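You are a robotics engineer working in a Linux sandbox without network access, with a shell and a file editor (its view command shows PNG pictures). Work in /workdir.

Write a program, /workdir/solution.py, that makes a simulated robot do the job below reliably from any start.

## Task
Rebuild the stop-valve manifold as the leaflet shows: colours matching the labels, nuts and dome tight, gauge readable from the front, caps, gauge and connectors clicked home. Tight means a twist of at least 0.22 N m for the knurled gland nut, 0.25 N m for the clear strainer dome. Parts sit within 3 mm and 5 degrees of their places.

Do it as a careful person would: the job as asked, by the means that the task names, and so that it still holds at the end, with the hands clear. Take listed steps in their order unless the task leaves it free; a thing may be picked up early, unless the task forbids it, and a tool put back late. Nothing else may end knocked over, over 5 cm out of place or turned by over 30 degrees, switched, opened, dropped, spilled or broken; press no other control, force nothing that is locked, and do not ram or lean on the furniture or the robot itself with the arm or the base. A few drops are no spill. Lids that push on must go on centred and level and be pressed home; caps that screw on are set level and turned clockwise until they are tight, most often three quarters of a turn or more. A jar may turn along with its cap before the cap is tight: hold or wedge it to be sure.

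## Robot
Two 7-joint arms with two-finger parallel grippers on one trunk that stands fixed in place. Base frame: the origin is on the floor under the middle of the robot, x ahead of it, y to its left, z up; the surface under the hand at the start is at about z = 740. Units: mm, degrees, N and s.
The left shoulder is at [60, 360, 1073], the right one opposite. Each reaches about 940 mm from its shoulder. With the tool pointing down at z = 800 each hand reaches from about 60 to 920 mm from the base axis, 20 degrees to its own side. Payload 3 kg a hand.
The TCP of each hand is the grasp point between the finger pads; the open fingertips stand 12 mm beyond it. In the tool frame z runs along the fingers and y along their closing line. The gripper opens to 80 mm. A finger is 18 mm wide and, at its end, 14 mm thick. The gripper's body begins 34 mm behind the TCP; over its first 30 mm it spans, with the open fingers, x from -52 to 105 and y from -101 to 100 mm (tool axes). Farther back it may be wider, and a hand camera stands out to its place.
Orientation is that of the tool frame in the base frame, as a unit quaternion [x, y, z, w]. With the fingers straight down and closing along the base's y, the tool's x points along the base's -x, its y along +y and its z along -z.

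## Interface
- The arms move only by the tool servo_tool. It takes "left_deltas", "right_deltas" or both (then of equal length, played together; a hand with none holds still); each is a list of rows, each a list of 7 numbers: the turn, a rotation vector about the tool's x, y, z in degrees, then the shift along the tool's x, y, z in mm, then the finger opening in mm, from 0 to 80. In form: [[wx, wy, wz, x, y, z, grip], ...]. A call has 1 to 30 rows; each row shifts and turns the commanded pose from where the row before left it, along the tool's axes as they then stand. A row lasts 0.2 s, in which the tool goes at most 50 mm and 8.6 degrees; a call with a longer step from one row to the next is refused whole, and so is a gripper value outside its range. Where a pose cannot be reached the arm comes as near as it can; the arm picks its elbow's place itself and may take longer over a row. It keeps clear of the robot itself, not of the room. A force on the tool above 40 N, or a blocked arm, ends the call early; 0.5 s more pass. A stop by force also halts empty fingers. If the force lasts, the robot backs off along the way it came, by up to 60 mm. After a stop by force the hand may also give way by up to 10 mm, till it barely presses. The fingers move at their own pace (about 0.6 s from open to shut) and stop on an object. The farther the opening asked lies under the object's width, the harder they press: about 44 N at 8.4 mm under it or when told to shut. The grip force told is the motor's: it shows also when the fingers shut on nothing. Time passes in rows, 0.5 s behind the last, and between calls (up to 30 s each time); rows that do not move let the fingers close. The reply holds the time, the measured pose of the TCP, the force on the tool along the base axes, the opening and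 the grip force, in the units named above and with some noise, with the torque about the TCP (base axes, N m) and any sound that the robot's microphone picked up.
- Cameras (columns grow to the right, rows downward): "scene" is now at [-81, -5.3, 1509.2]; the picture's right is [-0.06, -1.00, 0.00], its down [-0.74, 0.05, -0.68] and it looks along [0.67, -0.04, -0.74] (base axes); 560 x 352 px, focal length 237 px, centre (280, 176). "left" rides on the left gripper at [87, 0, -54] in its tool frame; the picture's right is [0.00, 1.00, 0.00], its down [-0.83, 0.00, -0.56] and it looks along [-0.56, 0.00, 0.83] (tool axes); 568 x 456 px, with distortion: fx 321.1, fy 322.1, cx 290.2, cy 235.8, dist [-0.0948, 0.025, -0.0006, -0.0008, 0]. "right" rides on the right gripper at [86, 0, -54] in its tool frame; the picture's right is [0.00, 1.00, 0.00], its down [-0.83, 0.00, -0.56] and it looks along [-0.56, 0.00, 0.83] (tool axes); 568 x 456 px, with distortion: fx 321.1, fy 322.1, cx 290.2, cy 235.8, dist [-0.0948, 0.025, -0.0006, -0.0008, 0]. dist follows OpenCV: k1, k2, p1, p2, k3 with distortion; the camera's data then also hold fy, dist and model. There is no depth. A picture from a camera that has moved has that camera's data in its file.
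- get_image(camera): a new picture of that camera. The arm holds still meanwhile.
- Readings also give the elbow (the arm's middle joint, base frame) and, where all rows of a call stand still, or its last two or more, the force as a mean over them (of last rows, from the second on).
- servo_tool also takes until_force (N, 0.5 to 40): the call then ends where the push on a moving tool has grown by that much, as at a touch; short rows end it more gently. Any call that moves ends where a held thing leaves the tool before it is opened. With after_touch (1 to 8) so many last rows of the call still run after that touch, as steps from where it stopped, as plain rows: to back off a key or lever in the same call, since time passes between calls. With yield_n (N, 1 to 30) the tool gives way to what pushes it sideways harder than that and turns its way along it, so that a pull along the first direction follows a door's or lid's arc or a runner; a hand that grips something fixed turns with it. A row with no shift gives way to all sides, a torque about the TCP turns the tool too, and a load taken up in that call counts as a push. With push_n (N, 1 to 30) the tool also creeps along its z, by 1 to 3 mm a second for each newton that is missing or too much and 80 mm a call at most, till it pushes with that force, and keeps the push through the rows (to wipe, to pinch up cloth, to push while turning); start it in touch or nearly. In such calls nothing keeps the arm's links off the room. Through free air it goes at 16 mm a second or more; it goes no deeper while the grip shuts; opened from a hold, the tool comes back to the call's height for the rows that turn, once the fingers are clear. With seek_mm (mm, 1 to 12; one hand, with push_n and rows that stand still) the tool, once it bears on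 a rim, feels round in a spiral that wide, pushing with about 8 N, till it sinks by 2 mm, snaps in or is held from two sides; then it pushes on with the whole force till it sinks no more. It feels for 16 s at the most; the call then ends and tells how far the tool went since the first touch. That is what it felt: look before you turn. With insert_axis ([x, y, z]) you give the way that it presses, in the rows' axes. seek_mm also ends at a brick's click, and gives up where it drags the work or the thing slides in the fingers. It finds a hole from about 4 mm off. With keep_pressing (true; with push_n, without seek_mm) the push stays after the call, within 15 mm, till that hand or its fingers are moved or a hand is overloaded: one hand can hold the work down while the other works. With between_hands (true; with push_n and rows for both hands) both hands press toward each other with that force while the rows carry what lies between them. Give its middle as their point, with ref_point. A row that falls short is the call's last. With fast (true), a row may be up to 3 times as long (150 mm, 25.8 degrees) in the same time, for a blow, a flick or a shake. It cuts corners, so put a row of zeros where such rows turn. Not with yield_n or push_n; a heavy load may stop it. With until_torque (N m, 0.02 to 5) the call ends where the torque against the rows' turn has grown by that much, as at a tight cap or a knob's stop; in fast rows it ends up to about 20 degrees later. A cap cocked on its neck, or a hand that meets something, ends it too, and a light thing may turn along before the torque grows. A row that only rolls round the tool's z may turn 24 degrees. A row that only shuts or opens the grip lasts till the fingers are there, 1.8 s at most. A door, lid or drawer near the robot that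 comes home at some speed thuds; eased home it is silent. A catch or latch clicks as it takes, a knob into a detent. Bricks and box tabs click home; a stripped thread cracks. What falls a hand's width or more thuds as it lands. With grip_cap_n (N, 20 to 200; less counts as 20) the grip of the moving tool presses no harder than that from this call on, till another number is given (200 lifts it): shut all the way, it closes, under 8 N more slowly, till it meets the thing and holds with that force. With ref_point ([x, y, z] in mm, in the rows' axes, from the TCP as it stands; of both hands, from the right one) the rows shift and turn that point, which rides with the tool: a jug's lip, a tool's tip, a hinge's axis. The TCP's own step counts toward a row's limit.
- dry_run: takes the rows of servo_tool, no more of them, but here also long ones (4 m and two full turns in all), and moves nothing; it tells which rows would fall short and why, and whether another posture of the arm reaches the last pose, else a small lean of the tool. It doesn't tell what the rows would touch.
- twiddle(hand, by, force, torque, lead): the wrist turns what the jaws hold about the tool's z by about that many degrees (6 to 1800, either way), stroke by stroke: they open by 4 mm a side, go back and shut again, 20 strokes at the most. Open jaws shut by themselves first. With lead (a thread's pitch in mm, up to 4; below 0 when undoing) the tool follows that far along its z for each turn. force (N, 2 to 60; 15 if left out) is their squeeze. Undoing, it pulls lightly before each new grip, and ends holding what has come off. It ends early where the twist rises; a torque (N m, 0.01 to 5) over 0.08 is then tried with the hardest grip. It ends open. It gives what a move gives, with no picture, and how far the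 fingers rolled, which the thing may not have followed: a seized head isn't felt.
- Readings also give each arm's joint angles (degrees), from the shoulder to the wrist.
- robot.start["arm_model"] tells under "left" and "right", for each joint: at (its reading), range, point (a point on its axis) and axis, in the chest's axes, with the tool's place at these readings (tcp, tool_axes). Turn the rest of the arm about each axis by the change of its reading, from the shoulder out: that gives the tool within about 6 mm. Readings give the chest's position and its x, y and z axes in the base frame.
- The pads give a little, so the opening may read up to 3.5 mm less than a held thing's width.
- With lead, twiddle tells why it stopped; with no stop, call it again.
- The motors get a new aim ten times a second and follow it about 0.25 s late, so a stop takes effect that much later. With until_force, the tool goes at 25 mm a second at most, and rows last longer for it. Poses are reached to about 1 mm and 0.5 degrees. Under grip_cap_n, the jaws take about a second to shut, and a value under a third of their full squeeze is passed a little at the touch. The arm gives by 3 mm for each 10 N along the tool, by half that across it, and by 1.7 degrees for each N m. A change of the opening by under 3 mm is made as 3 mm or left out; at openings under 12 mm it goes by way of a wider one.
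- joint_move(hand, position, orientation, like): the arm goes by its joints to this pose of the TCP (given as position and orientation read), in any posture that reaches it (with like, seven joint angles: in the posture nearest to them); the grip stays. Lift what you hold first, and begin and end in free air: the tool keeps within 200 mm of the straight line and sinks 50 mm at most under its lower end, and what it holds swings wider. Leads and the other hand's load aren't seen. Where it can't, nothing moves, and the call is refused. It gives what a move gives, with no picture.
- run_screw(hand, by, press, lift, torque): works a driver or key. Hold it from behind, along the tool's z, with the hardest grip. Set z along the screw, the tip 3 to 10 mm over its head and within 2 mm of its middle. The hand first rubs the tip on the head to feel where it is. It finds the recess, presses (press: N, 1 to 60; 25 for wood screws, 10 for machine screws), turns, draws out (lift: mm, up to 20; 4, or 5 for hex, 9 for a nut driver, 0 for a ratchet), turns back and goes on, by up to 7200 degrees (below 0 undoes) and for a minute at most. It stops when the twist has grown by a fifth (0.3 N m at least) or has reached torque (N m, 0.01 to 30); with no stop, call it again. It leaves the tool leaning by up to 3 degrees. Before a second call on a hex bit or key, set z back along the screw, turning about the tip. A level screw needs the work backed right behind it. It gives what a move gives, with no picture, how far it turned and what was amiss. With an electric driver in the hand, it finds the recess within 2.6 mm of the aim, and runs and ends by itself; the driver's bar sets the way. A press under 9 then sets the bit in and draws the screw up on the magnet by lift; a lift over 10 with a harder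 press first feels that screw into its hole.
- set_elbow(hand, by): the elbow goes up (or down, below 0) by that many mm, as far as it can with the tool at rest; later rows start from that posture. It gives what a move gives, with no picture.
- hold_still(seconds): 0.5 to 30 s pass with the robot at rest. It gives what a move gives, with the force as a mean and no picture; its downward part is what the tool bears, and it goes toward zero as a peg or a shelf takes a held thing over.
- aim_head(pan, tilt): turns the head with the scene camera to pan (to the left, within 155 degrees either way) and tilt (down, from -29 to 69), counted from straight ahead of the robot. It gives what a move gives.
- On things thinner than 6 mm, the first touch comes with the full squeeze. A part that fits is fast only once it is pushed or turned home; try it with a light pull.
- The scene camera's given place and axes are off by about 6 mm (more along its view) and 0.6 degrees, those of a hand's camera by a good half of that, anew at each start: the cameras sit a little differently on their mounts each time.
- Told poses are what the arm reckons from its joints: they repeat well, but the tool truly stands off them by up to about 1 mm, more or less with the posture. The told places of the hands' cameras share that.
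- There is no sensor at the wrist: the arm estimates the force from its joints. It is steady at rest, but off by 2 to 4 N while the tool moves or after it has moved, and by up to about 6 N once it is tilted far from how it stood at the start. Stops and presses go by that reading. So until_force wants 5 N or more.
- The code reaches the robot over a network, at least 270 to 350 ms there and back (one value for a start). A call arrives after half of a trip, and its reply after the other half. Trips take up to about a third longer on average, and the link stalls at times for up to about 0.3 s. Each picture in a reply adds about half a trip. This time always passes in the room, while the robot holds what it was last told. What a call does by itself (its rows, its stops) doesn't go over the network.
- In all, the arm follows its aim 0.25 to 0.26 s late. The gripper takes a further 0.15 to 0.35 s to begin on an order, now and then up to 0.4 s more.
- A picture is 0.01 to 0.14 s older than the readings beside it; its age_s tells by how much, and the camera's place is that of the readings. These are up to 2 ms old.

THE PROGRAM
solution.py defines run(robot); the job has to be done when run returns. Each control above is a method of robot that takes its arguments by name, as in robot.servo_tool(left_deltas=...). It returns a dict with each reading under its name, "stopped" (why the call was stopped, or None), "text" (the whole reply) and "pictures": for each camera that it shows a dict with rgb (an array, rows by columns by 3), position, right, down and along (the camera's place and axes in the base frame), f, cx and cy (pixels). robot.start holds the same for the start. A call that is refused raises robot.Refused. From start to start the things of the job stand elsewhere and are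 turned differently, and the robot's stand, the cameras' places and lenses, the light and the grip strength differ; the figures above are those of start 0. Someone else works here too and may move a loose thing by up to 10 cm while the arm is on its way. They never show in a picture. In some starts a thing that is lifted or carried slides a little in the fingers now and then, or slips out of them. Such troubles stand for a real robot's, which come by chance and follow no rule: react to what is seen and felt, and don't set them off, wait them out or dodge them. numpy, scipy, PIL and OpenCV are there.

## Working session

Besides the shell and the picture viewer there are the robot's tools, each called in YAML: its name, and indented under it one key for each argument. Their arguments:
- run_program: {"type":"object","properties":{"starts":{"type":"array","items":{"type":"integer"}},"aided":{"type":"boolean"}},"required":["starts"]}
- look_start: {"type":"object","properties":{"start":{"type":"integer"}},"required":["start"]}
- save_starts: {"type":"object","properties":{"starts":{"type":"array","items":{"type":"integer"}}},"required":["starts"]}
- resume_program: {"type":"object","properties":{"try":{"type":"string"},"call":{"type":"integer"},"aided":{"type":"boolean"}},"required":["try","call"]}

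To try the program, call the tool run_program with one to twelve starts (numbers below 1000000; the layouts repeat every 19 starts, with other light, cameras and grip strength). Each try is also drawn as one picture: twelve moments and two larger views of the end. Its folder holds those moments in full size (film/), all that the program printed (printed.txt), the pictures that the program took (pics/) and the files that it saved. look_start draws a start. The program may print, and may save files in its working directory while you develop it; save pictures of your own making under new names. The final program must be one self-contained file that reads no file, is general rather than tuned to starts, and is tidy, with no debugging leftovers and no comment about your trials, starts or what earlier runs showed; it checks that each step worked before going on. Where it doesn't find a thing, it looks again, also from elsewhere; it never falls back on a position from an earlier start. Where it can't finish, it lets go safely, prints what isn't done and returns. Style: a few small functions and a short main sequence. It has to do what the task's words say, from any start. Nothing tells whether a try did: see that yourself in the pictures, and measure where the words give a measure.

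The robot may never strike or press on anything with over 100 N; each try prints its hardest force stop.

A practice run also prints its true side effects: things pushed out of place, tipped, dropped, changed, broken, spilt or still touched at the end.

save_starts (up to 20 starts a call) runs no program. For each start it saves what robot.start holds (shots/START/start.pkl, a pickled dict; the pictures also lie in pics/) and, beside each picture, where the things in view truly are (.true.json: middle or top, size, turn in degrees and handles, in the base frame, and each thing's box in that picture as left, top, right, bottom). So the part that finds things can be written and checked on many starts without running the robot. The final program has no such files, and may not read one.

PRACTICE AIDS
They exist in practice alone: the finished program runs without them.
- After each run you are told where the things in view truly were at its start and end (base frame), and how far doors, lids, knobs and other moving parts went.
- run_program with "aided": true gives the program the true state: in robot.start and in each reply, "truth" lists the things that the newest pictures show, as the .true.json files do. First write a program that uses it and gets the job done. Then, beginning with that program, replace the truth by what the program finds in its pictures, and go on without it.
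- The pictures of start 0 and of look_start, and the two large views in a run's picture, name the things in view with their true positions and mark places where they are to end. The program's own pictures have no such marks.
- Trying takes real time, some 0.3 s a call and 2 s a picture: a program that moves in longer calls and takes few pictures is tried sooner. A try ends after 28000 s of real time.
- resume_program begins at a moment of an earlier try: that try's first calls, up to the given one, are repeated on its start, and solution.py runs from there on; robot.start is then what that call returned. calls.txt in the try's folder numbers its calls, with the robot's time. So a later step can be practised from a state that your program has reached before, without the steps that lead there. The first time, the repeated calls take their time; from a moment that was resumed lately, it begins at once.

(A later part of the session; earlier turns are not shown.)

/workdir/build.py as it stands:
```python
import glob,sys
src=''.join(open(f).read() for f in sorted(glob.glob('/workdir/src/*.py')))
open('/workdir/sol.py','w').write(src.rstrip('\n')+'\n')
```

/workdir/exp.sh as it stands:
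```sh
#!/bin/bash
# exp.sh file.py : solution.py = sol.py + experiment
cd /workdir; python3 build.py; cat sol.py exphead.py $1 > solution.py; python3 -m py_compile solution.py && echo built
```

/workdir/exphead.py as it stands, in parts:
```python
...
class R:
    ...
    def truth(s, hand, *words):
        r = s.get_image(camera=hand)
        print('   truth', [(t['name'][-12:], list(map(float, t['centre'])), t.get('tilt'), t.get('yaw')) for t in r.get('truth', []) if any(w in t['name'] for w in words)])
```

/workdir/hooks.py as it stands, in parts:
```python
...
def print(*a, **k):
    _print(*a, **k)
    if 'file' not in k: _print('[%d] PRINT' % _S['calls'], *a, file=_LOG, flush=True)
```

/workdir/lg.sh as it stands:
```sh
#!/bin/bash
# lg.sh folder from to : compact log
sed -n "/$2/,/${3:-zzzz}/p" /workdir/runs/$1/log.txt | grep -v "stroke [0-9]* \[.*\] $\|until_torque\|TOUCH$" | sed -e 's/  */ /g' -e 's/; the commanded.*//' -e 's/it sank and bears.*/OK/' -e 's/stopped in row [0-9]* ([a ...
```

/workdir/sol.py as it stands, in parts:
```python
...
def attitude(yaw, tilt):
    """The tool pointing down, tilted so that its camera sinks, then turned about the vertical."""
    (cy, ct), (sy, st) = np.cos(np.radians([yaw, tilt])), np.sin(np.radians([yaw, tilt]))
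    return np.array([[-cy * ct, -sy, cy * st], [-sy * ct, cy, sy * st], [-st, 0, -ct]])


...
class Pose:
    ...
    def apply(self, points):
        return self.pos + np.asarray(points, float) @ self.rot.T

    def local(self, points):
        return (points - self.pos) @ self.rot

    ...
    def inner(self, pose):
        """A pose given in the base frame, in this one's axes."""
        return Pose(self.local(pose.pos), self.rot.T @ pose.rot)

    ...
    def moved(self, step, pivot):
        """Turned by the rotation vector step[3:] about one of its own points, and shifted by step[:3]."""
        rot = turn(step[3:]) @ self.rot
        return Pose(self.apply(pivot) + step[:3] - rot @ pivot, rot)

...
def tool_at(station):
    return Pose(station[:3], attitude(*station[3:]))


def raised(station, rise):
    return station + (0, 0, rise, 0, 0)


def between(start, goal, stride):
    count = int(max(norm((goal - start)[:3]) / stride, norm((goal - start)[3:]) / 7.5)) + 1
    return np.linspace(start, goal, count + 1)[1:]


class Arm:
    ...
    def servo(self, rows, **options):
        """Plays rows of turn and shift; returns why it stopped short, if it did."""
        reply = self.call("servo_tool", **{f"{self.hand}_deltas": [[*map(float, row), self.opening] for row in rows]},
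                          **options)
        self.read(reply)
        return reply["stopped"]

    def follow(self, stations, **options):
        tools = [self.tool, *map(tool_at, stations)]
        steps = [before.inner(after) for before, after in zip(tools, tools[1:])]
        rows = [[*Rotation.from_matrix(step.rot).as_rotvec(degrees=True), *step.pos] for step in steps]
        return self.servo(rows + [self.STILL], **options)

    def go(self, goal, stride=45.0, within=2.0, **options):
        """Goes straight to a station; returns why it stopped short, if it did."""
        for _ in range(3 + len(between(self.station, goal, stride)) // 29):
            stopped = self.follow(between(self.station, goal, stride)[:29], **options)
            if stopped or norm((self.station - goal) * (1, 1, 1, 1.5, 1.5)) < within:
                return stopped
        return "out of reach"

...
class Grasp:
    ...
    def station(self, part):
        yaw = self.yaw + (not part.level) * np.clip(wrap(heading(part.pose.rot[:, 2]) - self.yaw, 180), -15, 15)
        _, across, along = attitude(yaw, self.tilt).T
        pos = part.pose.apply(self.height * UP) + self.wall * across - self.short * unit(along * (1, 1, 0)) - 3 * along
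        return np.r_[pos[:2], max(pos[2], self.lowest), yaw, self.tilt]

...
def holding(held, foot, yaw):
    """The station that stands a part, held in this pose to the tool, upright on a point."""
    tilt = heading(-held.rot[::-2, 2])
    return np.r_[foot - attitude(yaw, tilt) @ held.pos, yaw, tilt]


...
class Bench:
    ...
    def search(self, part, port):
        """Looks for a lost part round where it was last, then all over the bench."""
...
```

```bash
cd /workdir && for s in 13 7 3; do echo == $s; ./lg.sh 024_start$s "PLAN sealing" "PLAN strainer"; done; ls e*.py; cat $(ls -t e[0-9]*.py | head -1)
```

```text
== 13
[405] PLAN sealing ring (0, 130) [ 721.3 -336.2 741.1] lean 0 right yaw 45 tilt 0 h 12 t=823 cpu 1s J3 [-10, 15]
[409] seen #99 [ 721.2 -335.5 739.7] lean 0 spin 0 rate 0.72 last 0.72 err [ 0.2 0.5 -0.3]
[411] seen #100 [ 721.1 -335.5 739.4] lean 0 spin 0 rate 0.75 last 0.67 err [ 0.1 0.5 -0.7]
[413] seen #101 [ 721. -335.7 739.7] lean 0 spin 0 rate 0.75 last 0.61 err [-0. 0.3 -0.3]
[414] held [ 0.3 22.7 15.6] [-0.1 0.5] gap 7.2
[419] inhand #103 r 0.19 SLID [-1.9 -0. -0.3] [1.4 0. ] r 0.50
[419] port [651.2 67.6 739.5] moved [0.1 0.4 0.2] yaw -0.34 rate 0.37
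[422] sink 6 short 17.5 side [0.4 0.7] yaw 30 tilt -1.1
[423] {'push_n': 10, 'seek_mm': 4} [662.9 49.4 818.5] F [ 0. -0.3 -0.2] gap 7.2 went: [1.3, 1.2, 0.1] | : OK
[424] {'push_n': 10, 'seek_mm': 4} [658.2 46.8 818.1] F [ 2. -1.2 0.5] gap 7.2 went: [-4.8, -2.4, -0.2] | : OK
[430] sink 12 short 0.6 side [-0. -0.3] yaw -0 tilt -0.0
[432] port [651. 67.5 739.5] moved [-0.2 -0.1 0. ] yaw -0.23 rate 0.35
[432] INSPECT #104 sealing ring rise 1.0 rate 0.45 [True, False] err [-1. -0.5 -0.5] 
[432] PLAN strainer (0, 130) [642.4 223. 739.5] lean 0 left yaw -45 tilt 0 h 45 t=888 cpu 0s J3 [-10, 10]
== 7
[417] PLAN sealing ring (0, 130) [ 799.2 -189.2 740.8] lean 0 right yaw 0 tilt 0 h 12 t=844 cpu 1s J3 [44, -11]
[421] seen #104 [ 799.4 -190. 740.2] lean 0 spin 0 rate 0.57 last 0.57 err [0.4 0. 0.2]
[423] seen #105 [ 799.3 -189.9 740.5] lean 0 spin 0 rate 0.51 last 0.39 err [0.3 0.1 0.4]
[425] seen #106 [ 799.5 -190. 740.2] lean 0 spin 0 rate 0.47 last 0.40 err [0.5 0. 0.2]
[426] held [ 0.6 22.8 15.7] [-0. 0.2] gap 7.0
[431] inhand #108 r 0.14 SLID [-2.1 0. 0.1] [1.5 0. ] r 0.40
[431] port [650.8 169. 740.4] moved [0.6 0.1 0.4] yaw -0.62 rate 0.32
[434] sink 6 short 18.4 side [0. 0.3] yaw 15 tilt -1.3
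[435] {'push_n': 10, 'seek_mm': 4} [656.6 149.3 819.6] F [ 0.5 -1.4 0.9] gap 7.0 went: [0.2, 1.6, 0.7] | : OK
[441] sink 12 short 0.5 side [0.6 0.6] yaw -0 tilt 0.0
[443] port [651.2 168.7 740.4] moved [ 0.4 -0.3 0. ] yaw -0.48 rate 0.38
[443] INSPECT #109 sealing ring rise 0.5 rate 0.44 [True, False] err [0.2 0.7 0.3] 
[443] PLAN strainer (0, 130) [397.2 210.8 738.8] lean 0 left yaw -30 tilt 0 h 45 t=902 cpu 0s J3 [25, 6]
== 3
[451] PLAN sealing ring (0, 130) [ 780.5 -340.4 740.2] lean 0 right yaw 0 tilt 0 h 12 t=939 cpu 1s J3 [0, 32]
[455] seen #114 [ 780.2 -340.5 739.8] lean 0 spin 0 rate 0.62 last 0.62 err [ 0.2 0.5 -0.3]
[457] seen #115 [ 780.1 -340.8 739.7] lean 0 spin 0 rate 0.60 last 0.52 err [ 0.1 0.2 -0.4]
[459] seen #116 [ 780. -340.8 739.6] lean 0 spin 0 rate 0.58 last 0.48 err [-0. 0.2 -0.4]
[460] held [ 1.2 -22.8 16.1] [-0.2 0. ] gap 7.0
[465] inhand #118 r 0.20 SLID [-2.4 -0. 0.9] [1.9 0. ] r 0.40
[465] port [700.9 67.7 739.5] moved [ 0.5 0.3 -0.1] yaw -0.05 rate 0.34
[468] sink 6 short 17.0 side [1. 0.5] yaw 45 tilt -2.2
[469] {'push_n': 10, 'seek_mm': 4} [683.8 84.3 818.2] F [-0.7 -0.5 1.8] gap 7.0 went: [-1.4, 0.4, -0.2] | : OK
[475] sink 12 short 0.7 side [-0. -0.2] yaw 45 tilt -0.0
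[477] port [699.2 67.5 739.5] moved [-1.8 -0.2 0. ] yaw 0.07 rate 0.35
[477] INSPECT #119 sealing ring rise 1.0 rate 0.48 [False, False] err [ 0.2 -0.5 -0.5] 
[477] PLAN strainer (0, 130) [504.1 -33.1 740.4] lean 0 left yaw -45 tilt 0 h 45 t=997 cpu 0s J3 [0, 30]
e1.py
e2.py
e3.py
e4.py
e5.py
e6.py
e7.py
ed.py
exphead.py
def run(robot):
    robot = R(robot); arm = Arm(robot, 'right'); arm.opening = 50.0
    print(arm.go(raised(arm.station, 120)), robot.last['right_joint angles'])
    for st in arm.route(arm.rest)[1:]: print(arm.go(st), robot.last['right_joint angles'], robot.last['right_elbow'])
    arm.call('joint_move', hand='right', position=list(arm.rest[:3]), orientation=[0, 1, 0, 0], like=[0, 0, 0, 120, 0, 60, 0])
    print(robot.last['right_joint angles'], robot.last['right_elbow'])
```

```bash
cd /workdir && cat > e8.py <<'X'
def run(robot):
    robot = R(robot); robot.quiet = True; arm = Arm(robot, 'right'); arm.opening = 0.0
    port = np.array([651.7, 17.1, 786.0]); held = Pose(np.array([-1.3, 22.3, 14.6]), attitude(0, 0).T)
    st = holding(held, port, 30)
    x, y, z = tool_at(st).rot.T
    for dx, dy in [(0, 0), (1, 0), (-1, 0), (0, 1), (0, -1), (2, 0), (-2, 0), (0, 2), (0, -2), (3, 0), (-3, 0), (0, 3), (0, -3), (0, 0)]:
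        s = st + np.r_[dx * x + dy * y, 0, 0]
        arm.go(raised(s, 26), 6, within=0.7)
        arm.follow(between(arm.station, raised(s, 13), 0.7), until_force=6)
        r = robot.last
        print((dx, dy), 'z %.1f' % arm.station[2], 'off', tool_at(st).local(arm.tool.pos)[:2], 'F', np.array(r['right_force']) @ tool_at(st).rot, 'T', np.array(r['right_ft_torque']), arm.gap)
        arm.go(raised(arm.station, 9), 3)
        robot.truth('right', 'ring')
X
./exp.sh e8.py; sed -n 400,416p runs/024_start11/calls.txt | cut -c1-150
```

```text
built
400 826.2 s get_image
401 830.3 s servo_tool
402 830.8 s get_image
403 834.3 s servo_tool
404 834.7 s get_image
405 836.4 s servo_tool
406 838.5 s servo_tool
407 842.6 s servo_tool
408 842.9 s get_image
409 845.9 s servo_tool
410 846.2 s get_image
411 848.2 s servo_tool
412 849.7 s servo_tool
413 852.5 s servo_tool
414 862.2 s servo_tool
415 863.5 s servo_tool
416 865.2 s servo_tool
```

resume_program:
  try: "024_start11"
  call: 410
  aided: true

```text
start 11: the program ran to its end; ended at 975 s after 70 calls; force stops 0; side effects: manifold seal is still touched; picture: runs/025_start11/film.png
truly, at the start (base frame, mm): red valve cartridge middle [804.0, 58.0, 767.0], turned 80.0 degrees; black handwheel middle [448.0, -165.0, 746.0], turned -49.0 degrees; blue valve cartridge middle [443.0, 121.0, 767.0], turned 128.0 degrees; black handwheel middle [446.0, -235.0, 746.0], turned 1.0 degrees; green valve cartridge middle [715.0, 155.0, 767.0], turned -37.0 degrees; black handwheel middle [607.0, -377.0, 746.0], turned -95.0 degrees; orange sealing ring middle [686.0, -348.0, 744.0], turned -83.0 degrees; gauze strainer middle [440.0, 48.0, 768.0], turned 21.0 degrees; knurled gland nut middle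 [543.0, 142.0, 747.0], turned -17.0 degrees; red index cap middle [513.0, -122.0, 747.0], turned -96.0 degrees; white hose connector middle [736.0, -93.0, 771.0], turned -90.0 degrees; knurled gland nut middle [602.0, 125.0, 747.0], turned -90.0 degrees; blue index cap middle [506.0, -198.0, 747.0], turned -83.0 degrees; white hose connector middle [735.0, -143.0, 771.0], turned -90.0 degrees; knurled gland nut middle [664.0, 131.0, 747.0], turned -88.0 degrees; green index cap middle [470.0, -54.0, 747.0], turned -90.0 degrees
truly, at the end (base frame, mm): red valve cartridge middle [651.0, -113.0, 813.0], turned 50.0 degrees; black handwheel middle [650.0, -113.0, 826.0], turned -45.0 degrees; black handwheel middle [650.0, -245.0, 826.0], turned 45.0 degrees; green valve cartridge middle [650.0, -245.0, 813.0], turned 22.0 degrees; black handwheel middle [651.0, -179.0, 826.0], turned -90.0 degrees; orange sealing ring middle [651.0, 15.0, 817.0], turned -115.0 degrees; gauze strainer middle [440.0, 48.0, 768.0], turned 21.0 degrees; knurled gland nut middle [650.0, -113.0, 803.0], turned -128.0 degrees; red index cap middle [651.0, -113.0, 839.0], turned -110.0 degrees; white hose connector middle [736.0, -93.0, 771.0], turned -90.0 degrees; knurled gland nut middle [650.0, -245.0, 803.0], turned -162.0 degrees; blue index cap middle [650.0, -179.0, 839.0], turned -84.0 degrees; white hose connector middle [735.0, -143.0, 771.0], turned -90.0 degrees; knurled gland nut middle [650.0, -179.0, 803.0], turned -134.0 degrees; green index cap middle [650.0, -245.0, 839.0], turned -120.0 degrees; clear strainer dome middle [778.0, 139.0, 767.0], turned -88.0 degrees
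(0, 0) z 818.9 off [-0.21  0.41] F [-2.04  0.33 -0.8 ] T [-0.2   0.1  -0.02] 6.8
   truth [('sealing ring', [650.0, 15.0, 817.0], 1, -115.0)]
(1, 0) z 819.4 off [0.58 0.64] F [-1.17  1.63 -3.3 ] T [-0.3   0.02  0.05] 6.8
   truth [('sealing ring', [649.0, 15.0, 818.0], 1, -115.0)]
(-1, 0) z 819.0 off [-1.24 -0.41] F [-1.99  1.05 -2.  ] T [-0.27  0.15 -0.03] 6.8
   truth [('sealing ring', [651.0, 16.0, 817.0], 1, -115.0)]
(0, 1) z 818.8 off [-0.27  0.72] F [-1.45  0.32 -0.8 ] T [-0.16  0.01  0.01] 6.8
   truth [('sealing ring', [650.0, 17.0, 817.0], 1, -115.0)]
(0, -1) z 818.8 off [-0.76 -0.83] F [-1.23  0.33 -0.5 ] T [-0.2   0.07  0.03] 6.8
   truth [('sealing ring', [651.0, 15.0, 817.0], 1, -115.0)]
(2, 0) z 820.7 off [ 2.03 -0.26] F [-1.    1.73 -2.9 ] T [-0.31  0.04  0.06] 6.8
   truth [('sealing ring', [649.0, 15.0, 819.0], 1, -115.0)]
(-2, 0) z 818.7 off [-2.23 -0.29] F [-0.89  2.14 -1.5 ] T [-0.3   0.    0.01] 6.8
   truth [('sealing ring', [652.0, 17.0, 817.0], 1, -115.0)]
(0, 2) z 818.9 off [-0.6   1.69] F [-0.77  0.13 -3.  ] T [-0.13  0.04 -0.11] 6.8
   truth [('sealing ring', [650.0, 18.0, 818.0], 1, -115.0)]
(0, -2) z 820.0 off [ 0.42 -1.88] F [-1.15  1.19 -0.8 ] T [-0.21  0.07  0.01] 6.8
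   truth [('sealing ring', [651.0, 14.0, 818.0], 0, -115.0)]
(3, 0) z 820.4 off [2.7  0.36] F [ 0.09  0.05 -2.3 ] T [-0.18 -0.07  0.03] 6.8
   truth [('sealing ring', [647.0, 15.0, 819.0], 1, -115.0)]
(-3, 0) z 818.8 off [-2.24 -0.07] F [-1.69  1.33 -2.3 ] T [-0.22  0.16  0.03] 6.8
   truth [('sealing ring', [652.0, 17.0, 817.0], 1, -115.0)]
(0, 3) z 819.7 off [-0.65  2.58] F [-2.39 -0.46 -2.1 ] T [-0.31  0.18  0.01] 6.8
   truth [('sealing ring', [649.0, 18.0, 818.0], 1, -115.0)]
(0, -3) z 820.1 off [ 0.08 -2.89] F [ 0.09  0.05 -0.3 ] T [-0.03 -0.02 -0.11] 6.8
   truth [('sealing ring', [652.0, 13.0, 818.0], 0, -115.0)]
(0, 0) z 818.9 off [-0.49 -0.1 ] F [-2.16  0.14 -1.7 ] T [-0.31  0.2   0.01] 6.8
   truth [('sealing ring', [651.0, 15.0, 817.0], 1, -115.0)]
```

```bash
cd /workdir && cat > e8.py <<'X'
def path(arm, tools, **k):
    tools = [arm.tool, *tools]
    steps = [a.inner(b) for a, b in zip(tools, tools[1:])]
    return arm.servo([[*Rotation.from_matrix(s.rot).as_rotvec(degrees=True), *s.pos] for s in steps] + [arm.STILL], **k)
def run(robot):
    robot = R(robot); robot.quiet = True; arm = Arm(robot, 'right'); arm.opening = 0.0
    port = np.array([651.7, 17.1, 786.0]); held = Pose(np.array([-0.3, 21.8, 14.6]), attitude(0, 0).T)
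    st = holding(held, port, 30)
    x, y, z = tool_at(st).rot.T
    for dx, dy in [(0, 0), (2, 0), (-2, 0), (0, 2), (0, -2), (3, 0), (-3, 0), (0, 3), (0, -3), (2.5, 2.5), (-2.5, -2.5), (4, 0), (-4, 0), (0, 0)]:
        s = st + np.r_[dx * x + dy * y, 0, 0]
        def at(far, rise, bank): return tool_at(raised(s, rise)).moved(np.r_[far * y, bank * x], np.array([0, 2, 14.6]))
        arm.go(raised(s, 32), 6, within=0.7)
        path(arm, [at(3, 32, b) for b in (3, 6, 9)])
        path(arm, [at(3, r, 9) for r in np.arange(31, 13, -1)], until_force=6)
        rise = arm.tool.apply((0, 2, 14.6))[2] - 786; z1 = rise
        path(arm, [at(3 - 5 * t, rise - 3.0 * t, 9) for t in np.linspace(0.1, 1, 10)], until_force=10)
        r = robot.last; F = np.array(r['right_force']) @ tool_at(st).rot; p = tool_at(st).local(arm.tool.apply((0, 2, 14.6)))[:2] - (0, 2); rise2 = arm.tool.apply((0, 2, 14.6))[2] - 786
        path(arm, [at(-2 + 1.5 * t, rise2 - (rise2 - 14) * t, 9 - 9 * t) for t in np.linspace(0.1, 1, 10)], until_force=10)
        r = robot.last
        print((dx, dy), 'rise %.1f then %.1f' % (z1, rise2), p, F, '| z %.1f' % arm.station[2], 'bank %.1f' % np.degrees(np.arcsin(arm.tool.rot[2, 1])), 'off', tool_at(st).local(arm.tool.pos)[:2], 'F', np.array(r['right_force']) @ tool_at(st).rot, arm.gap, end=' ')
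        arm.go(raised(arm.station, 12), 3)
        robot.truth('right', 'ring')
X
./exp.sh e8.py
```

```text
built
```

resume_program:
  try: "024_start11"
  call: 410
  aided: true

```text
start 11: the program ran to its end; ended at 1084 s after 117 calls; force stops 0; side effects: manifold seal is still touched; picture: runs/026_start11/film.png
truly, at the start (base frame, mm): red valve cartridge middle [804.0, 58.0, 767.0], turned 80.0 degrees; black handwheel middle [448.0, -165.0, 746.0], turned -49.0 degrees; blue valve cartridge middle [443.0, 121.0, 767.0], turned 128.0 degrees; black handwheel middle [446.0, -235.0, 746.0], turned 1.0 degrees; green valve cartridge middle [715.0, 155.0, 767.0], turned -37.0 degrees; black handwheel middle [607.0, -377.0, 746.0], turned -95.0 degrees; orange sealing ring middle [686.0, -348.0, 744.0], turned -83.0 degrees; gauze strainer middle [440.0, 48.0, 768.0], turned 21.0 degrees; knurled gland nut middle [543.0, 142.0, 747.0], turned -17.0 degrees; red index cap middle [513.0, -122.0, 747.0], turned -96.0 degrees; white hose connector middle [736.0, -93.0, 771.0], turned -90.0 degrees; knurled gland nut middle [602.0, 125.0, 747.0], turned -90.0 degrees; blue index cap middle [506.0, -198.0, 747.0], turned -83.0 degrees; white hose connector middle [735.0, -143.0, 771.0], turned -90.0 degrees; knurled gland nut middle [664.0, 131.0, 747.0], turned -88.0 degrees; green index cap middle [470.0, -54.0, 747.0], turned -90.0 degrees
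truly, at the end (base frame, mm): black handwheel middle [650.0, -113.0, 826.0], turned -45.0 degrees; black handwheel middle [650.0, -245.0, 826.0], turned 45.0 degrees; black handwheel middle [651.0, -179.0, 826.0], turned -90.0 degrees; orange sealing ring middle [651.0, 17.0, 820.0], turned -115.0 degrees; gauze strainer middle [440.0, 48.0, 768.0], turned 21.0 degrees; knurled gland nut middle [650.0, -113.0, 803.0], turned -128.0 degrees; red index cap middle [651.0, -113.0, 839.0], turned -110.0 degrees; white hose connector middle [736.0, -93.0, 771.0], turned -90.0 degrees; knurled gland nut middle [650.0, -245.0, 803.0], turned -162.0 degrees; blue index cap middle [650.0, -180.0, 839.0], turned -84.0 degrees; white hose connector middle [735.0, -143.0, 771.0], turned -90.0 degrees; knurled gland nut middle [650.0, -179.0, 803.0], turned -134.0 degrees; clear strainer dome middle [778.0, 139.0, 767.0], turned -88.0 degrees; pressure gauge middle [735.0, -258.0, 768.0], turned -90.0 degrees; brass manifold middle [620.0, -113.0, 773.0], turned -90.0 degrees; drilled block middle [736.0, -103.0, 750.0], turned -90.0 degrees
3.03  2.64 -2.5 ] 6.8    truth [('sealing ring', [651.0, 16.0, 821.0], 1, -115.0)]
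(2, 0) rise 21.5 then 21.8 [1.37 0.97] [-5.63  7.14 -5.3 ] | z 819.1 bank -1.1 off [1.48 0.31] F [-1.38  2.78 -1.2 ] 6.8    truth [('sealing ring', [650.0, 16.0, 821.0], 2, -115.0)]
(-2, 0) rise 21.2 then 21.1 [-1.61  2.42] [ 3.68  5.82 -5.9 ] | z 821.0 bank -8.2 off [-1.43  2.56] F [-0.81 -0.   -0.1 ] 6.8    truth [('sealing ring', [651.0, 20.0, 823.0], 2, -115.0)]
(0, 2) rise 20.7 then 19.0 [0.16 1.18] [-1.34  2.92 -4.7 ] | z 818.9 bank -0.0 off [-0.49  1.13] F [ -1.42   1.26 -12.5 ] 6.8    truth [('sealing ring', [651.0, 19.0, 821.0], 1, -115.0)]
(0, -2) rise 19.3 then 19.3 [0.25 0.91] [ 1.18  4.95 -7.9 ] | z 820.2 bank -7.7 off [0.34 1.5 ] F [-0.67  0.77 -1.  ] 6.8    truth [('sealing ring', [651.0, 17.0, 821.0], 0, -115.0)]
(3, 0) rise 22.1 then 22.2 [1.94 1.63] [-4.3   7.45 -6.7 ] | z 818.8 bank 0.1 off [ 1.81 -0.65] F [ -5.37   8.91 -10.6 ] 6.8    truth [('sealing ring', [650.0, 15.0, 821.0], 2, -115.0)]
(-3, 0) rise 22.5 then 21.8 [-2.33  1.83] [ 2.13  5.5  -7.2 ] | z 819.2 bank -2.4 off [-2.37  0.98] F [-0.52  1.9  -1.6 ] 6.8    truth [('sealing ring', [653.0, 18.0, 821.0], 3, -115.0)]
(0, 3) rise 21.0 then 20.5 [0.16 4.04] [-2.47  3.88 -6.8 ] | z 819.3 bank -3.5 off [0.38 0.83] F [-1.41  2.65 -0.1 ] 6.8    truth [('sealing ring', [650.0, 17.0, 821.0], 2, -115.0)]
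(0, -3) rise 19.5 then 19.5 [ 0.21 -0.29] [ 0.12  7.   -7.1 ] | z 819.9 bank -6.0 off [-0.16  0.75] F [-2.33  2.23 -1.1 ] 6.8    truth [('sealing ring', [651.0, 17.0, 821.0], 0, -115.0)]
(2.5, 2.5) rise 22.2 then 22.2 [1.6  4.11] [-2.13  4.08 -6.5 ] | z 821.0 bank -5.2 off [1.86 2.26] F [-1.12  0.74 -2.4 ] 6.8    truth [('sealing ring', [648.0, 18.0, 822.0], 1, -115.0)]
(-2.5, -2.5) rise 22.1 then 22.3 [-2.11  0.42] [ 3.52  8.5  -5.7 ] | z 819.3 bank -2.1 off [-2.57 -0.87] F [-0.3   1.33 -1.2 ] 7.0    truth [('sealing ring', [654.0, 17.0, 821.0], 3, -114.0)]
(4, 0) rise 23.7 then 22.8 [2.98 1.4 ] [-3.55  6.15 -3.5 ] | z 820.2 bank -0.8 off [ 3.36 -0.34] F [-0.03  1.25 -2.1 ] 6.8    truth [('sealing ring', [648.0, 15.0, 822.0], 3, -115.0)]
(-4, 0) rise 22.5 then 22.2 [-3.39  1.58] [-0.4   0.69 -0.4 ] | z 821.6 bank -4.0 off [-4.21  1.18] F [-1.33  1.31 -4.4 ] 6.8    truth [('sealing ring', [654.0, 19.0, 823.0], 2, -115.0)]
(0, 0) rise 20.0 then 19.1 [0.26 0.69] [ 0.02  4.97 -6.9 ] | z 818.8 bank -0.1 off [-0.5  -0.25] F [  2.34   3.55 -12.4 ] 6.8    truth [('sealing ring', [651.0, 17.0, 820.0], 1, -115.0)]
```

```bash
cd /workdir && cat > st.py <<'X'
import sys,re,glob,collections
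D=collections.defaultdict(lambda: collections.defaultdict(list))
for pat in sys.argv[1:]:
  for f in sorted(glob.glob('runs/%s*/log.txt'%pat)):
    k=None
    for l in open(f):
        m=re.search(r'PLAN (?:red |blue |green |gland |sealing )?(\w+)',l)
        if m: k=m[1]
        m=re.search(r'inhand #\d+ r ([\d.]+)(.*r ([\d.]+))?',l)
        if m: D[k]['inhand'].append(m[1][1:]+('>'+m[3][1:] if m[3] else ''))
        m=re.search(r'INSPECT.*rise ([-\d.]+) rate ([\d.]+)',l)
        if m: D[k]['rise'].append(m[1]+'/'+m[2][2:])
        m=re.search(r'sink (\d+) short ([-\d.]+)',l)
        if m: D[k]['sink'+m[1]].append(m[2])
        m=re.search(r'held .* gap ([\d.]+)',l)
        if m: D[k]['gap'].append(m[1])
        if 'seek_mm' in l: D[k]['seek'].append('x')
for k in D:
    print(k)
    for a,b in D[k].items(): print('   ',a,' '.join(b))
X
python3 st.py 024
```

```text
cartridge
    gap 12.4 12.8 8.7 12.9 12.7 8.8 12.6 12.9 12.6 9.0 12.6 12.9
    inhand .50 .52 .44 .47 .53 .51 .54 .44 .46 .21>.51 .46 .43
    sink6 -0.2 0.1 17.9 -0.7 -0.1 0.1 -0.4 -0.2 -0.7 0.1 -0.4 -0.4
    rise 0.0/44 -0.5/44 -0.5/33 -1.0/46 0.0/45 0.0/43 0.0/52 -0.5/44 -0.5/43 0.0/46 -0.5/42 -0.5/44
    seek x
nut
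    gap 37.4 37.4 37.1 37.3 37.3 37.3 37.1 37.5 37.2 37.2 37.0 37.5 37.2 37.5 37.0
    inhand .43 .39 .44 .41 .37 .40 .38 .38 .37 .40 .41 .44
    sink6 13.1 5.0 4.2 4.8 5.4 4.6 14.5 4.8 5.2 14.1 4.7 4.3
    seek x x x
    rise -0.5/48 -0.5/49 -1.0/40 -1.5/45 -1.0/37 -0.5/42 -1.5/38 -0.5/37 -0.5/41 -1.0/42 -0.5/59 -0.5/56
handwheel
    gap 42.5 42.8 42.5 42.6 43.0 43.2 42.6 42.6 43.1 42.6 42.6 43.1 42.6
    inhand .55 .44 .43 .58 .58 .43>.55 .47 .49 .43>.54 .55 .51 .42
    sink6 10.3 -0.2 11.3 -0.1 0.5 1.2 0.8 10.9 0.7 0.2 -0.4 -0.0
    seek x x x
    rise 0.0/59 0.5/56 0.5/54 0.0/61 1.0/57 1.0/56 0.5/55 0.0/60 -0.5/62 0.5/57 0.5/61 0.5/48
cap
    gap 17.5 17.9 18.0 18.2 18.1 17.6 17.9 17.6 17.6 17.6 17.9 18.2
    inhand .37 .30 .34 .46 .48 .39 .42 .47 .35 .37 .43 .32
    sink6 0.1 5.8 6.1 5.5 0.6 1.4 0.9 5.5 5.2 0.7 6.2 5.6
    sink22 -0.2 -0.8 -0.1 -0.9 0.1 0.3 -0.8 -0.2 -0.6 -0.4 -0.4 -0.6
    sink26 0.9 1.4
    rise 0.0/61 -0.5/64 -0.5/62 -0.5/65 0.0/62 0.0/64 0.5/68 -0.5/65 -1.0/63 -0.5/68 0.0/54 -1.0/65
    seek x x x x x x x
ring
    gap 7.0 7.2 7.0 7.0
    inhand .28>.40 .19>.50 .20>.40 .14>.40
    sink6 17.2 17.5 17.0 18.4
    seek x x x x x
    sink12 5.4 17.8 17.4 17.5 0.6 0.7 0.5
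    rise 12.5/20 11.0/39 15.5/17 11.5/40 14.0/17 6.0/39 15.0/17 1.0/45 1.0/48 0.5/44
gauge
    gap 38.4 38.7 38.6 38.9 38.4 38.9 38.9 38.9 41.4 38.4 38.6 38.9 38.9
    inhand .33 .41 .41 .03 .40
    sink6 1.7 1.2 2.0 6.7 1.8
    sink28 0.2 -0.5 0.6 5.4 0.6
    rise 0.5/56 1.0/44 0.5/56 8.0/07 -3.0/02 0.5/56
    sink32 -15.4
connector
    gap 10.5 10.5 10.5 10.7 10.7 10.1 10.6 10.6 10.4 10.6 10.9 10.6
    inhand .43 .40 .37 .51 .45 .44 .45 .04>.45 .45 .46 .36 .36
    sink6 12.0 10.5 8.1 9.9 10.5 10.8 11.7 10.5 11.1 12.0 10.6 10.7
    seek x x
    sink28 0.0 0.3 0.2 -0.9 0.2 -0.8 -0.1 0.9 0.6 -2.1 0.2 0.2
    rise 0.0/48 1.5/50 2.0/54 0.0/66 -0.5/38 2.5/59 3.5/52 2.5/59 5.5/56 5.5/41 5.5/39 4.5/38 5.0/41 5.5/38 5.0/31 4.5/31 6.0/28 6.5/32 5.0/34 3.5/25 -3.0/23 -1.5/24 -3.0/22 -1.5/22 0.0/38 -0.5/62 -0.5/39 0.5/44
    sink32 1.6 6.0 6.1 6.8 6.4 6.5 6.7 6.9 7.1 7.3 7.4 7.4 7.7 7.7 8.1
strainer
    gap 25.4 24.9 25.2
    inhand .65 .56 .63
    sink6 18.5 -0.1 -0.0
    seek x
    rise 0.0/52 1.5/50 -1.0/57
dome
    gap 46.5 45.9 45.9
    inhand .30 .25 .36
    sink6 5.5 7.8 4.8
    rise -1.5/32 -2.0/24 0.0/25
```

```bash
cd /workdir && W=200 ./lg.sh 024_start3 "PLAN connector" | head -32; grep -h "seen" runs/024_start{13,7,3}/log.txt | head -0; for s in 13 7 3; do ./lg.sh 024_start$s "PLAN dome" "held"; done
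```

```text
[678] PLAN connector (-58, 0) [ 845.7 -154.4 748.4] lean 0 right yaw 15 tilt 5 h 41 t=1465 cpu 1s J3 [-44, 4]
[682] seen #167 [ 846. -154.7 747.2] lean 0 spin 0 rate 0.63 last 0.63 err [-1. 0.3 0.6]
[684] seen #168 [ 846.2 -154.8 746.9] lean 0 spin 0 rate 0.67 last 0.60 err [-0.8 0.2 0.3]
[686] seen #169 [ 845.8 -154.9 747.4] lean 0 spin 0 rate 0.64 last 0.50 err [-1.2 0.1 0.8]
[687] held [ 4. 0.2 43.1] [-5.2 -0.3] gap 10.6
[693] inhand #171 r 0.45 
[693] port [640.5 -62.1 739.9] moved [-0.4 0.9 0.5] yaw 0.56 rate 0.47
[696] sink 6 short 11.7 side [-0.1 -0.3] yaw 15 tilt 4.9
[697] {'until_force': 28} [643.1 -61.5 807.1] F [-4.4 -4.4 23. ] gap 10.6 heard: snap
[697] sink 28 short -0.1 side [2.5 1.1] yaw 15 tilt 5.7
[701] port [640.6 -62.4 739.9] moved [ 0.1 -0.3 0. ] yaw 0.80 rate 0.43
[701] INSPECT #172 connector rise 3.5 rate 0.52 [False, True] err [-205.4 -7.4 17.3] 
[711] sink 32 short 1.6 side [ 0.7 -2.1] yaw -30 tilt 0.5
[714] port [641.6 -61.5 739.9] moved [0.9 0.9 0. ] yaw 0.51 rate 0.49
[714] INSPECT #173 connector rise 2.5 rate 0.59 [False, True] err [-204.4 -6.5 17.3] 
[714] PLAN connector (-58, -66) [ 845.4 -104.6 748.5] lean 0 right yaw 15 tilt 10 h 41 t=1539 cpu 1s J3 [-33, -10]
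[718] seen #174 [ 845.8 -105. 747.5] lean 0 spin 0 rate 0.60 last 0.60 err [-0.2 -0. 0.9]
[720] seen #175 [ 846.1 -104.8 746.9] lean 0 spin 0 rate 0.59 last 0.50 err [0.1 0.2 0.3]
[722] seen #176 [ 845.8 -104.8 747.1] lean 0 spin 0 rate 0.54 last 0.38 err [-0.2 0.2 0.5]
[723] held [ 7.5 0.2 42.8] [-9.7 -0.2] gap 10.6
[729] inhand #178 r 0.04 SLID [ 2.4 -0. 9. ] [1.5 0. ] r 0.45
[729] port [ 641.6 -128.4 739.9] moved [-0.5 -0.9 0. ] yaw 0.65 rate 0.45
[732] sink 6 short 10.5 side [-0.1 0.3] yaw -0 tilt 8.1
[733] sink 28 short 0.9 side [2.7 0.3] yaw 0 tilt 8.4
[740] sink 32 short 6.0 side [2. 0.7] yaw -0 tilt 0.5
[742] port [ 641.7 -128.5 739.9] moved [ 0. -0.1 0. ] yaw 0.44 rate 0.48
[742] INSPECT #179 connector rise 5.5 rate 0.56 [False, False] err [-0.3 -0.5 -5.7] 
[750] sink 32 short 6.1 side [ 2.4 -2.3] yaw 0 tilt 0.2
[752] port [ 642.5 -128.1 739.9] moved [0.8 0.4 0. ] yaw 0.58 rate 0.49
[752] INSPECT #180 connector rise 5.5 rate 0.41 [False, False] err [-0.5 0.9 -4.7] 
[759] sink 32 short 6.8 side [ 1. -1.5] yaw 0 tilt 0.5
[761] port [ 642.8 -128.2 739.9] moved [ 0.3 -0.1 0. ] yaw 0.60 rate 0.48
[453] PLAN dome (0, 130) [833.6 195.1 739.5] lean 0 left yaw -0 tilt 0 h 40 t=946 cpu 0s J3 [8, -17]
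[456] seen #111 [834.9 195. 738.5] lean 0 spin 0 rate 0.52 last 0.52 err [ 0.9 -0. -2. ]
[458] seen #112 [834.6 195.1 739.6] lean 0 spin 0 rate 0.56 last 0.57 err [ 0.6 0.1 -0.9]
[460] seen #113 [834.4 195.2 739.9] lean 0 spin 0 rate 0.57 last 0.56 err [ 0.4 0.2 -0.6]
[461] held [-0.2 0.1 42.7] [ 0.1 -0.1] gap 46.5
[465] PLAN dome (0, 130) [797.3 289.2 738.2] lean 0 left yaw 0 tilt 0 h 40 t=946 cpu 0s J3 [44, -23]
[468] seen #116 [797.8 289.5 737.3] lean 0 spin 0 rate 0.45 last 0.45 err [ 0.8 -0.5 -3.2]
[470] seen #117 [797.5 290.1 738.6] lean 0 spin 0 rate 0.46 last 0.46 err [ 0.5 0.1 -1.9]
[472] seen #118 [797.3 290.1 739.2] lean 0 spin 0 rate 0.47 last 0.46 err [ 0.3 0.1 -1.3]
[473] held [ 0.2 0.1 41.9] [-0. -0.1] gap 45.9
[498] PLAN dome (0, 130) [824. 182.8 741.7] lean 0 left yaw -30 tilt 0 h 40 t=1040 cpu 0s J3 [24, 10]
[501] seen #126 [824.4 183.1 747.9] lean 0 spin 0 rate 0.24 last 0.23 err [-1.6 0.1 7.4]
[503] seen #127 [824.3 183. 748. ] lean 0 spin 0 rate 0.20 last 0.16 err [-1.7 0. 7.5]
[503] PRINT dome: it is not where it was seen
[503] SEARCH dome [824.4 183.1 774.4]
[518] cands 0.32 [826. 183. 764.] L0; 0.17 [827. 181. 777.] L180; 0.13 [828. 178. 775.] L83; 0.09 [821. 191. 776.] L89; 0.09 [837. 151. 767.] L89;
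[518] FOUND [826.4 183.3 764.3] lean 0 err [ 0.4 0.3 -2.7] #132
[518] truth [([826.0, 183.0, 767.0], 0)]
[518] PLAN dome (0, 130) [826.4 183.3 737.8] lean 0 left yaw -30 tilt 0 h 40 t=1077 cpu 0s J3 [40, 10]
[523] seen #133 [827.6 182.2 735.4] lean 0 spin 0 rate 0.29 last 0.29 err [ 1.6 -0.8 -5.1]
[525] seen #134 [826.7 182.7 739. ] lean 0 spin 0 rate 0.30 last 0.31 err [ 0.7 -0.3 -1.5]
[527] seen #135 [826.7 182.9 739.6] lean 0 spin 0 rate 0.30 last 0.27 err [ 0.7 -0.1 -0.9]
[528] held [ 0.7 -0.2 42.5] [0.1 0.2] gap 45.9
```

```bash
cd /workdir && grep -B7 -A4 "sink 26" runs/024*/log.txt | sed -e 's/  */ /g' | cut -c1-210; grep -h "stroke" runs/024_start13/log.txt | tail -9;  grep -h "roll\|until_torque" runs/024_start13/log.txt | tail -3 | cut -c1-250
```

```text
runs/024_start11/log.txt-[333] held [ 0.6 -0. 14.9] [-0.2 0.1] gap 17.5
runs/024_start11/log.txt-[338] inhand #82 r 0.37 
runs/024_start11/log.txt-[338] port [ 650.2 -112.3 739.8] moved [-1.6 1.2 -0.6] yaw -0.15 rate 0.52
runs/024_start11/log.txt-[341] servo_tool {'until_force': 6} [ 651.4 -113.1 847.3] F [-0.5 0.2 1.9] gap 17.5 stopped in row 14 (left hand): TOUCH
runs/024_start11/log.txt-[341] sink 6 short 0.1 side [ 0.9 -0.5] yaw -45 tilt -0.1
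runs/024_start11/log.txt-[342] sink 22 short -0.2 side [ 0.1 -0.2] yaw -45 tilt 0.4
runs/024_start11/log.txt-[348] servo_tool {'until_force': 26} [ 650.1 -112.9 858.1] F [-8.4 6.8 23.5] gap 0.0 heard: snap
runs/024_start11/log.txt:[348] sink 26 short 0.9 side [-0.1 -0.6] yaw -45 tilt 0.1
runs/024_start11/log.txt-[351] port [ 650.1 -112.4 739.8] moved [-0.1 -0.2 0. ] yaw -0.08 rate 0.52
runs/024_start11/log.txt-[351] INSPECT #83 red cap rise 0.0 rate 0.61 clicked [True, False] err [-0.9 0.6 -0.3] 
runs/024_start11/log.txt-[351] PLAN blue cap (0, -66) [ 506.2 -199.1 738.5] lean 0 right yaw 15 tilt 0 h 12 t=731 cpu 1s J3 [28, 30]
runs/024_start11/log.txt-[356] seen #84 [ 506.7 -198.6 738.5] lean 0 spin 0 rate 0.66 last 0.66 err [ 0.7 -0.6 -2.1]
--
runs/024_start13/log.txt-[366] held [ 1.1 0. 15.2] [-0.3 -0.1] gap 18.1
runs/024_start13/log.txt-[371] inhand #91 r 0.48 
runs/024_start13/log.txt-[371] port [ 650.1 -128.7 739.8] moved [ 0.1 0.1 -0.6] yaw -0.16 rate 0.62
runs/024_start13/log.txt-[374] servo_tool {'until_force': 6} [ 650.9 -129.9 848.1] F [ 0.1 -0.1 0. ] gap 18.1 stopped in row 13 (left hand): TOUCH
runs/024_start13/log.txt-[374] sink 6 short 0.6 side [ 0.1 -0.5] yaw -45 tilt 0.4
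runs/024_start13/log.txt-[375] sink 22 short 0.1 side [0.1 0. ] yaw -45 tilt 0.6
runs/024_start13/log.txt-[381] servo_tool {'until_force': 26} [ 650.5 -128.9 858.6] F [-6.7 7.1 21.9] gap 0.0 heard: snap
runs/024_start13/log.txt:[381] sink 26 short 1.4 side [ 0.4 -0.2] yaw -45 tilt 0.7
runs/024_start13/log.txt-[384] port [ 650.5 -128.6 739.8] moved [0.4 0.1 0. ] yaw -0.14 rate 0.59
runs/024_start13/log.txt-[384] INSPECT #92 blue cap rise 0.0 rate 0.62 clicked [True, False] err [ 0.5 0.4 -0.3] 
runs/024_start13/log.txt-[384] PLAN green cap (0, -132) [ 484.3 -127.8 738.7] lean 0 right yaw 30 tilt 0 h 12 t=779 cpu 0s J3 [18, -7]
runs/024_start13/log.txt-[388] seen #93 [ 484.8 -126.8 737.4] lean 0 spin 0 rate 0.61 last 0.61 err [ 0.8 0.2 -3.2]
[262]   stroke 240 [ 649.9 -193.9  811.7] 
[267]   stroke 147 [ 649.6 -194.8  811.8] STOP
[272]   stroke 12 [ 650.1 -194.8  812.4] STOP
[474]   stroke 241 [649.5  68.  838.3] 
[479]   stroke 240 [649.8  67.7 837.1] 
[484]   stroke 240 [650.5  67.5 837.9] 
[489]   stroke 240 [649.4  68.1 837.8] 
[494]   stroke 134 [650.   67.5 837.8] STOP
[499]   stroke 1 [649.8  68.7 839. ] STOP
[272]     servo_tool {'until_torque': 0.4} [ 650.1 -194.8  812.4] F [ 2.7 -1.6 -0.6] gap 36.9 stopped in row 2 (right hand): the torque grew by the amount asked; the commanded pose is now the measured one
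[494]     servo_tool {'until_torque': 0.4} [650.   67.5 837.8] F [ 2.3 -0.2  0. ] gap 45.9 stopped in row 8 (left hand): the torque grew by the amount asked; the commanded pose is now the measured one
[499]     servo_tool {'until_torque': 0.4} [649.8  68.7 839. ] F [-0.9  1.4 -0.7] gap 45.9 stopped in row 2 (left hand): the torque grew by the amount asked; the commanded pose is now the measured one
```

```bash
cd /workdir && cat > st2.py <<'X'
import sys,re,glob,numpy as np
def arr(s): return np.array(s.split(),float)
for pat in sys.argv[1:]:
  for f in sorted(glob.glob('runs/%s*/log.txt'%pat)):
    prev=''
    for l in open(f):
        m=re.search(r'PLAN (?:red |blue |green |gland |sealing )?(\w+).*(left|right) yaw',l)
        if m: k,h=m[1],m[2]
        m=re.search(r'sink (2\d|3\d) short ([-\d.]+) side \[(.*?)\] yaw ([-\d]+) tilt ([-\d.]+)',l)
        p=re.search(r"until_force.: [23]\d.*?\} \[(.*?)\] F \[(.*?)\](.*)",prev)
        if m and p and m[1]!='32':
            pos,F=arr(p[1]),arr(p[2]); r=pos[:2]-(60,360 if h=='left' else -360); d=np.linalg.norm(r); r/=d; t=np.array([-r[1],r[0]])
            print(f[5:16],k[:5],h[0],m[1],'reach %.0f'%d,'rel yaw %4.0f'%(float(m[4])-np.degrees(np.arctan2(r[1],r[0]))),'tilt',m[5],'short',m[2],'side r %.1f t %.1f'%(arr(m[3])@r,arr(m[3])@t),'F r %.1f t %.1f z %.1f'%(F[:2]@r,F[:2]@t,F[2]),'snap' in p[3],'TOUCH' in p[3])
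        prev=l
X
python3 st2.py 024
```

```text
024_start11 cap l 26 reach 756 rel yaw   -6 tilt 0.1 short 0.9 side r 0.3 t -0.5 F r -10.8 t 0.1 z 23.5 True False
024_start11 cap r 22 reach 617 rel yaw   -2 tilt 0.4 short -0.8 side r 0.1 t -0.3 F r -3.0 t 1.3 z 1.9 True True
024_start11 cap r 22 reach 602 rel yaw    4 tilt -0.2 short -0.1 side r 0.1 t 0.4 F r -2.9 t 2.0 z 3.8 True True
024_start11 gauge r 28 reach 668 rel yaw  -87 tilt -0.2 short 0.2 side r -0.2 t 0.5 F r -3.1 t 1.5 z 2.5 True True
024_start11 conne r 28 reach 588 rel yaw  -70 tilt -0.0 short 0.0 side r 0.5 t -0.2 F r 0.6 t 1.7 z 1.9 True True
024_start11 conne r 28 reach 563 rel yaw  -19 tilt 0.5 short 0.3 side r 0.8 t 0.4 F r -1.2 t 2.4 z 2.1 True True
024_start11 conne r 28 reach 545 rel yaw    3 tilt -0.2 short 0.2 side r 1.1 t -0.2 F r 2.7 t 2.9 z 1.0 True True
024_start13 cap l 22 reach 726 rel yaw    6 tilt 0.0 short -0.9 side r 0.2 t -0.1 F r -3.0 t -0.2 z 1.2 True True
024_start13 cap l 26 reach 767 rel yaw   -5 tilt 0.7 short 1.4 side r 0.4 t 0.1 F r -9.7 t 1.2 z 21.9 True False
024_start13 cap r 22 reach 614 rel yaw   -1 tilt 0.0 short 0.3 side r -0.5 t -0.4 F r -2.6 t 1.0 z 1.6 True True
024_start13 gauge r 28 reach 692 rel yaw   73 tilt -0.1 short -0.5 side r -0.2 t 0.0 F r -2.0 t 1.8 z 0.8 True True
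024_start13 conne r 28 reach 610 rel yaw  -74 tilt 0.3 short -0.9 side r 0.6 t 0.5 F r -9.2 t -0.1 z 26.1 True False
024_start13 conne r 28 reach 580 rel yaw  141 tilt -0.5 short 0.2 side r 1.0 t -0.5 F r 2.4 t -1.4 z 2.0 True True
024_start13 conne r 28 reach 560 rel yaw   -2 tilt 0.7 short -0.8 side r 2.7 t -0.1 F r -3.4 t 0.2 z 25.9 True False
024_start3/ cap r 22 reach 708 rel yaw    5 tilt 0.0 short -0.8 side r 0.2 t -0.3 F r -5.0 t -1.5 z 17.8 True False
024_start3/ cap r 22 reach 681 rel yaw   -5 tilt 0.5 short -0.2 side r 0.5 t 0.1 F r -8.2 t 0.2 z 19.9 True False
024_start3/ cap r 22 reach 662 rel yaw    0 tilt 0.1 short -0.6 side r 0.5 t 0.4 F r -3.6 t 0.2 z 1.9 True True
024_start3/ gauge r 28 reach 734 rel yaw  -70 tilt 0.0 short 0.6 side r -0.4 t -0.0 F r -2.9 t 1.2 z 2.4 True True
024_start3/ conne r 28 reach 655 rel yaw  -12 tilt 5.7 short -0.1 side r 2.7 t -0.2 F r -5.9 t -1.9 z 23.0 True False
024_start3/ conne r 28 reach 606 rel yaw  149 tilt -0.0 short 0.6 side r 1.6 t -0.8 F r -0.9 t 0.2 z 0.9 True True
024_start7/ cap r 22 reach 713 rel yaw   -4 tilt 0.8 short -0.4 side r 0.0 t 0.2 F r -0.7 t 0.2 z -0.3 True True
024_start7/ cap l 22 reach 706 rel yaw    3 tilt 0.3 short -0.4 side r -0.4 t 0.1 F r 0.1 t -0.5 z 0.5 True True
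024_start7/ cap l 22 reach 743 rel yaw   -7 tilt 0.5 short -0.6 side r 0.5 t 0.0 F r -2.0 t 0.8 z 18.8 True False
024_start7/ gauge r 28 reach 753 rel yaw   85 tilt -0.1 short 5.4 side r 3.1 t 0.0 F r -0.3 t 0.6 z 0.0 False True
024_start7/ gauge r 28 reach 750 rel yaw   25 tilt 0.3 short 0.6 side r -0.3 t 0.2 F r -13.1 t -0.1 z 23.5 True False
024_start7/ conne l 28 reach 619 rel yaw  -14 tilt 0.2 short -2.1 side r 2.5 t -0.0 F r 4.4 t -4.1 z 28.6 True False
024_start7/ conne r 28 reach 628 rel yaw  148 tilt -0.3 short 0.2 side r 0.8 t -0.5 F r -1.3 t 1.3 z 3.0 True True
024_start7/ conne l 28 reach 697 rel yaw  -94 tilt 0.4 short 0.2 side r 0.0 t 0.3 F r -1.4 t -1.2 z 3.9 True True
```

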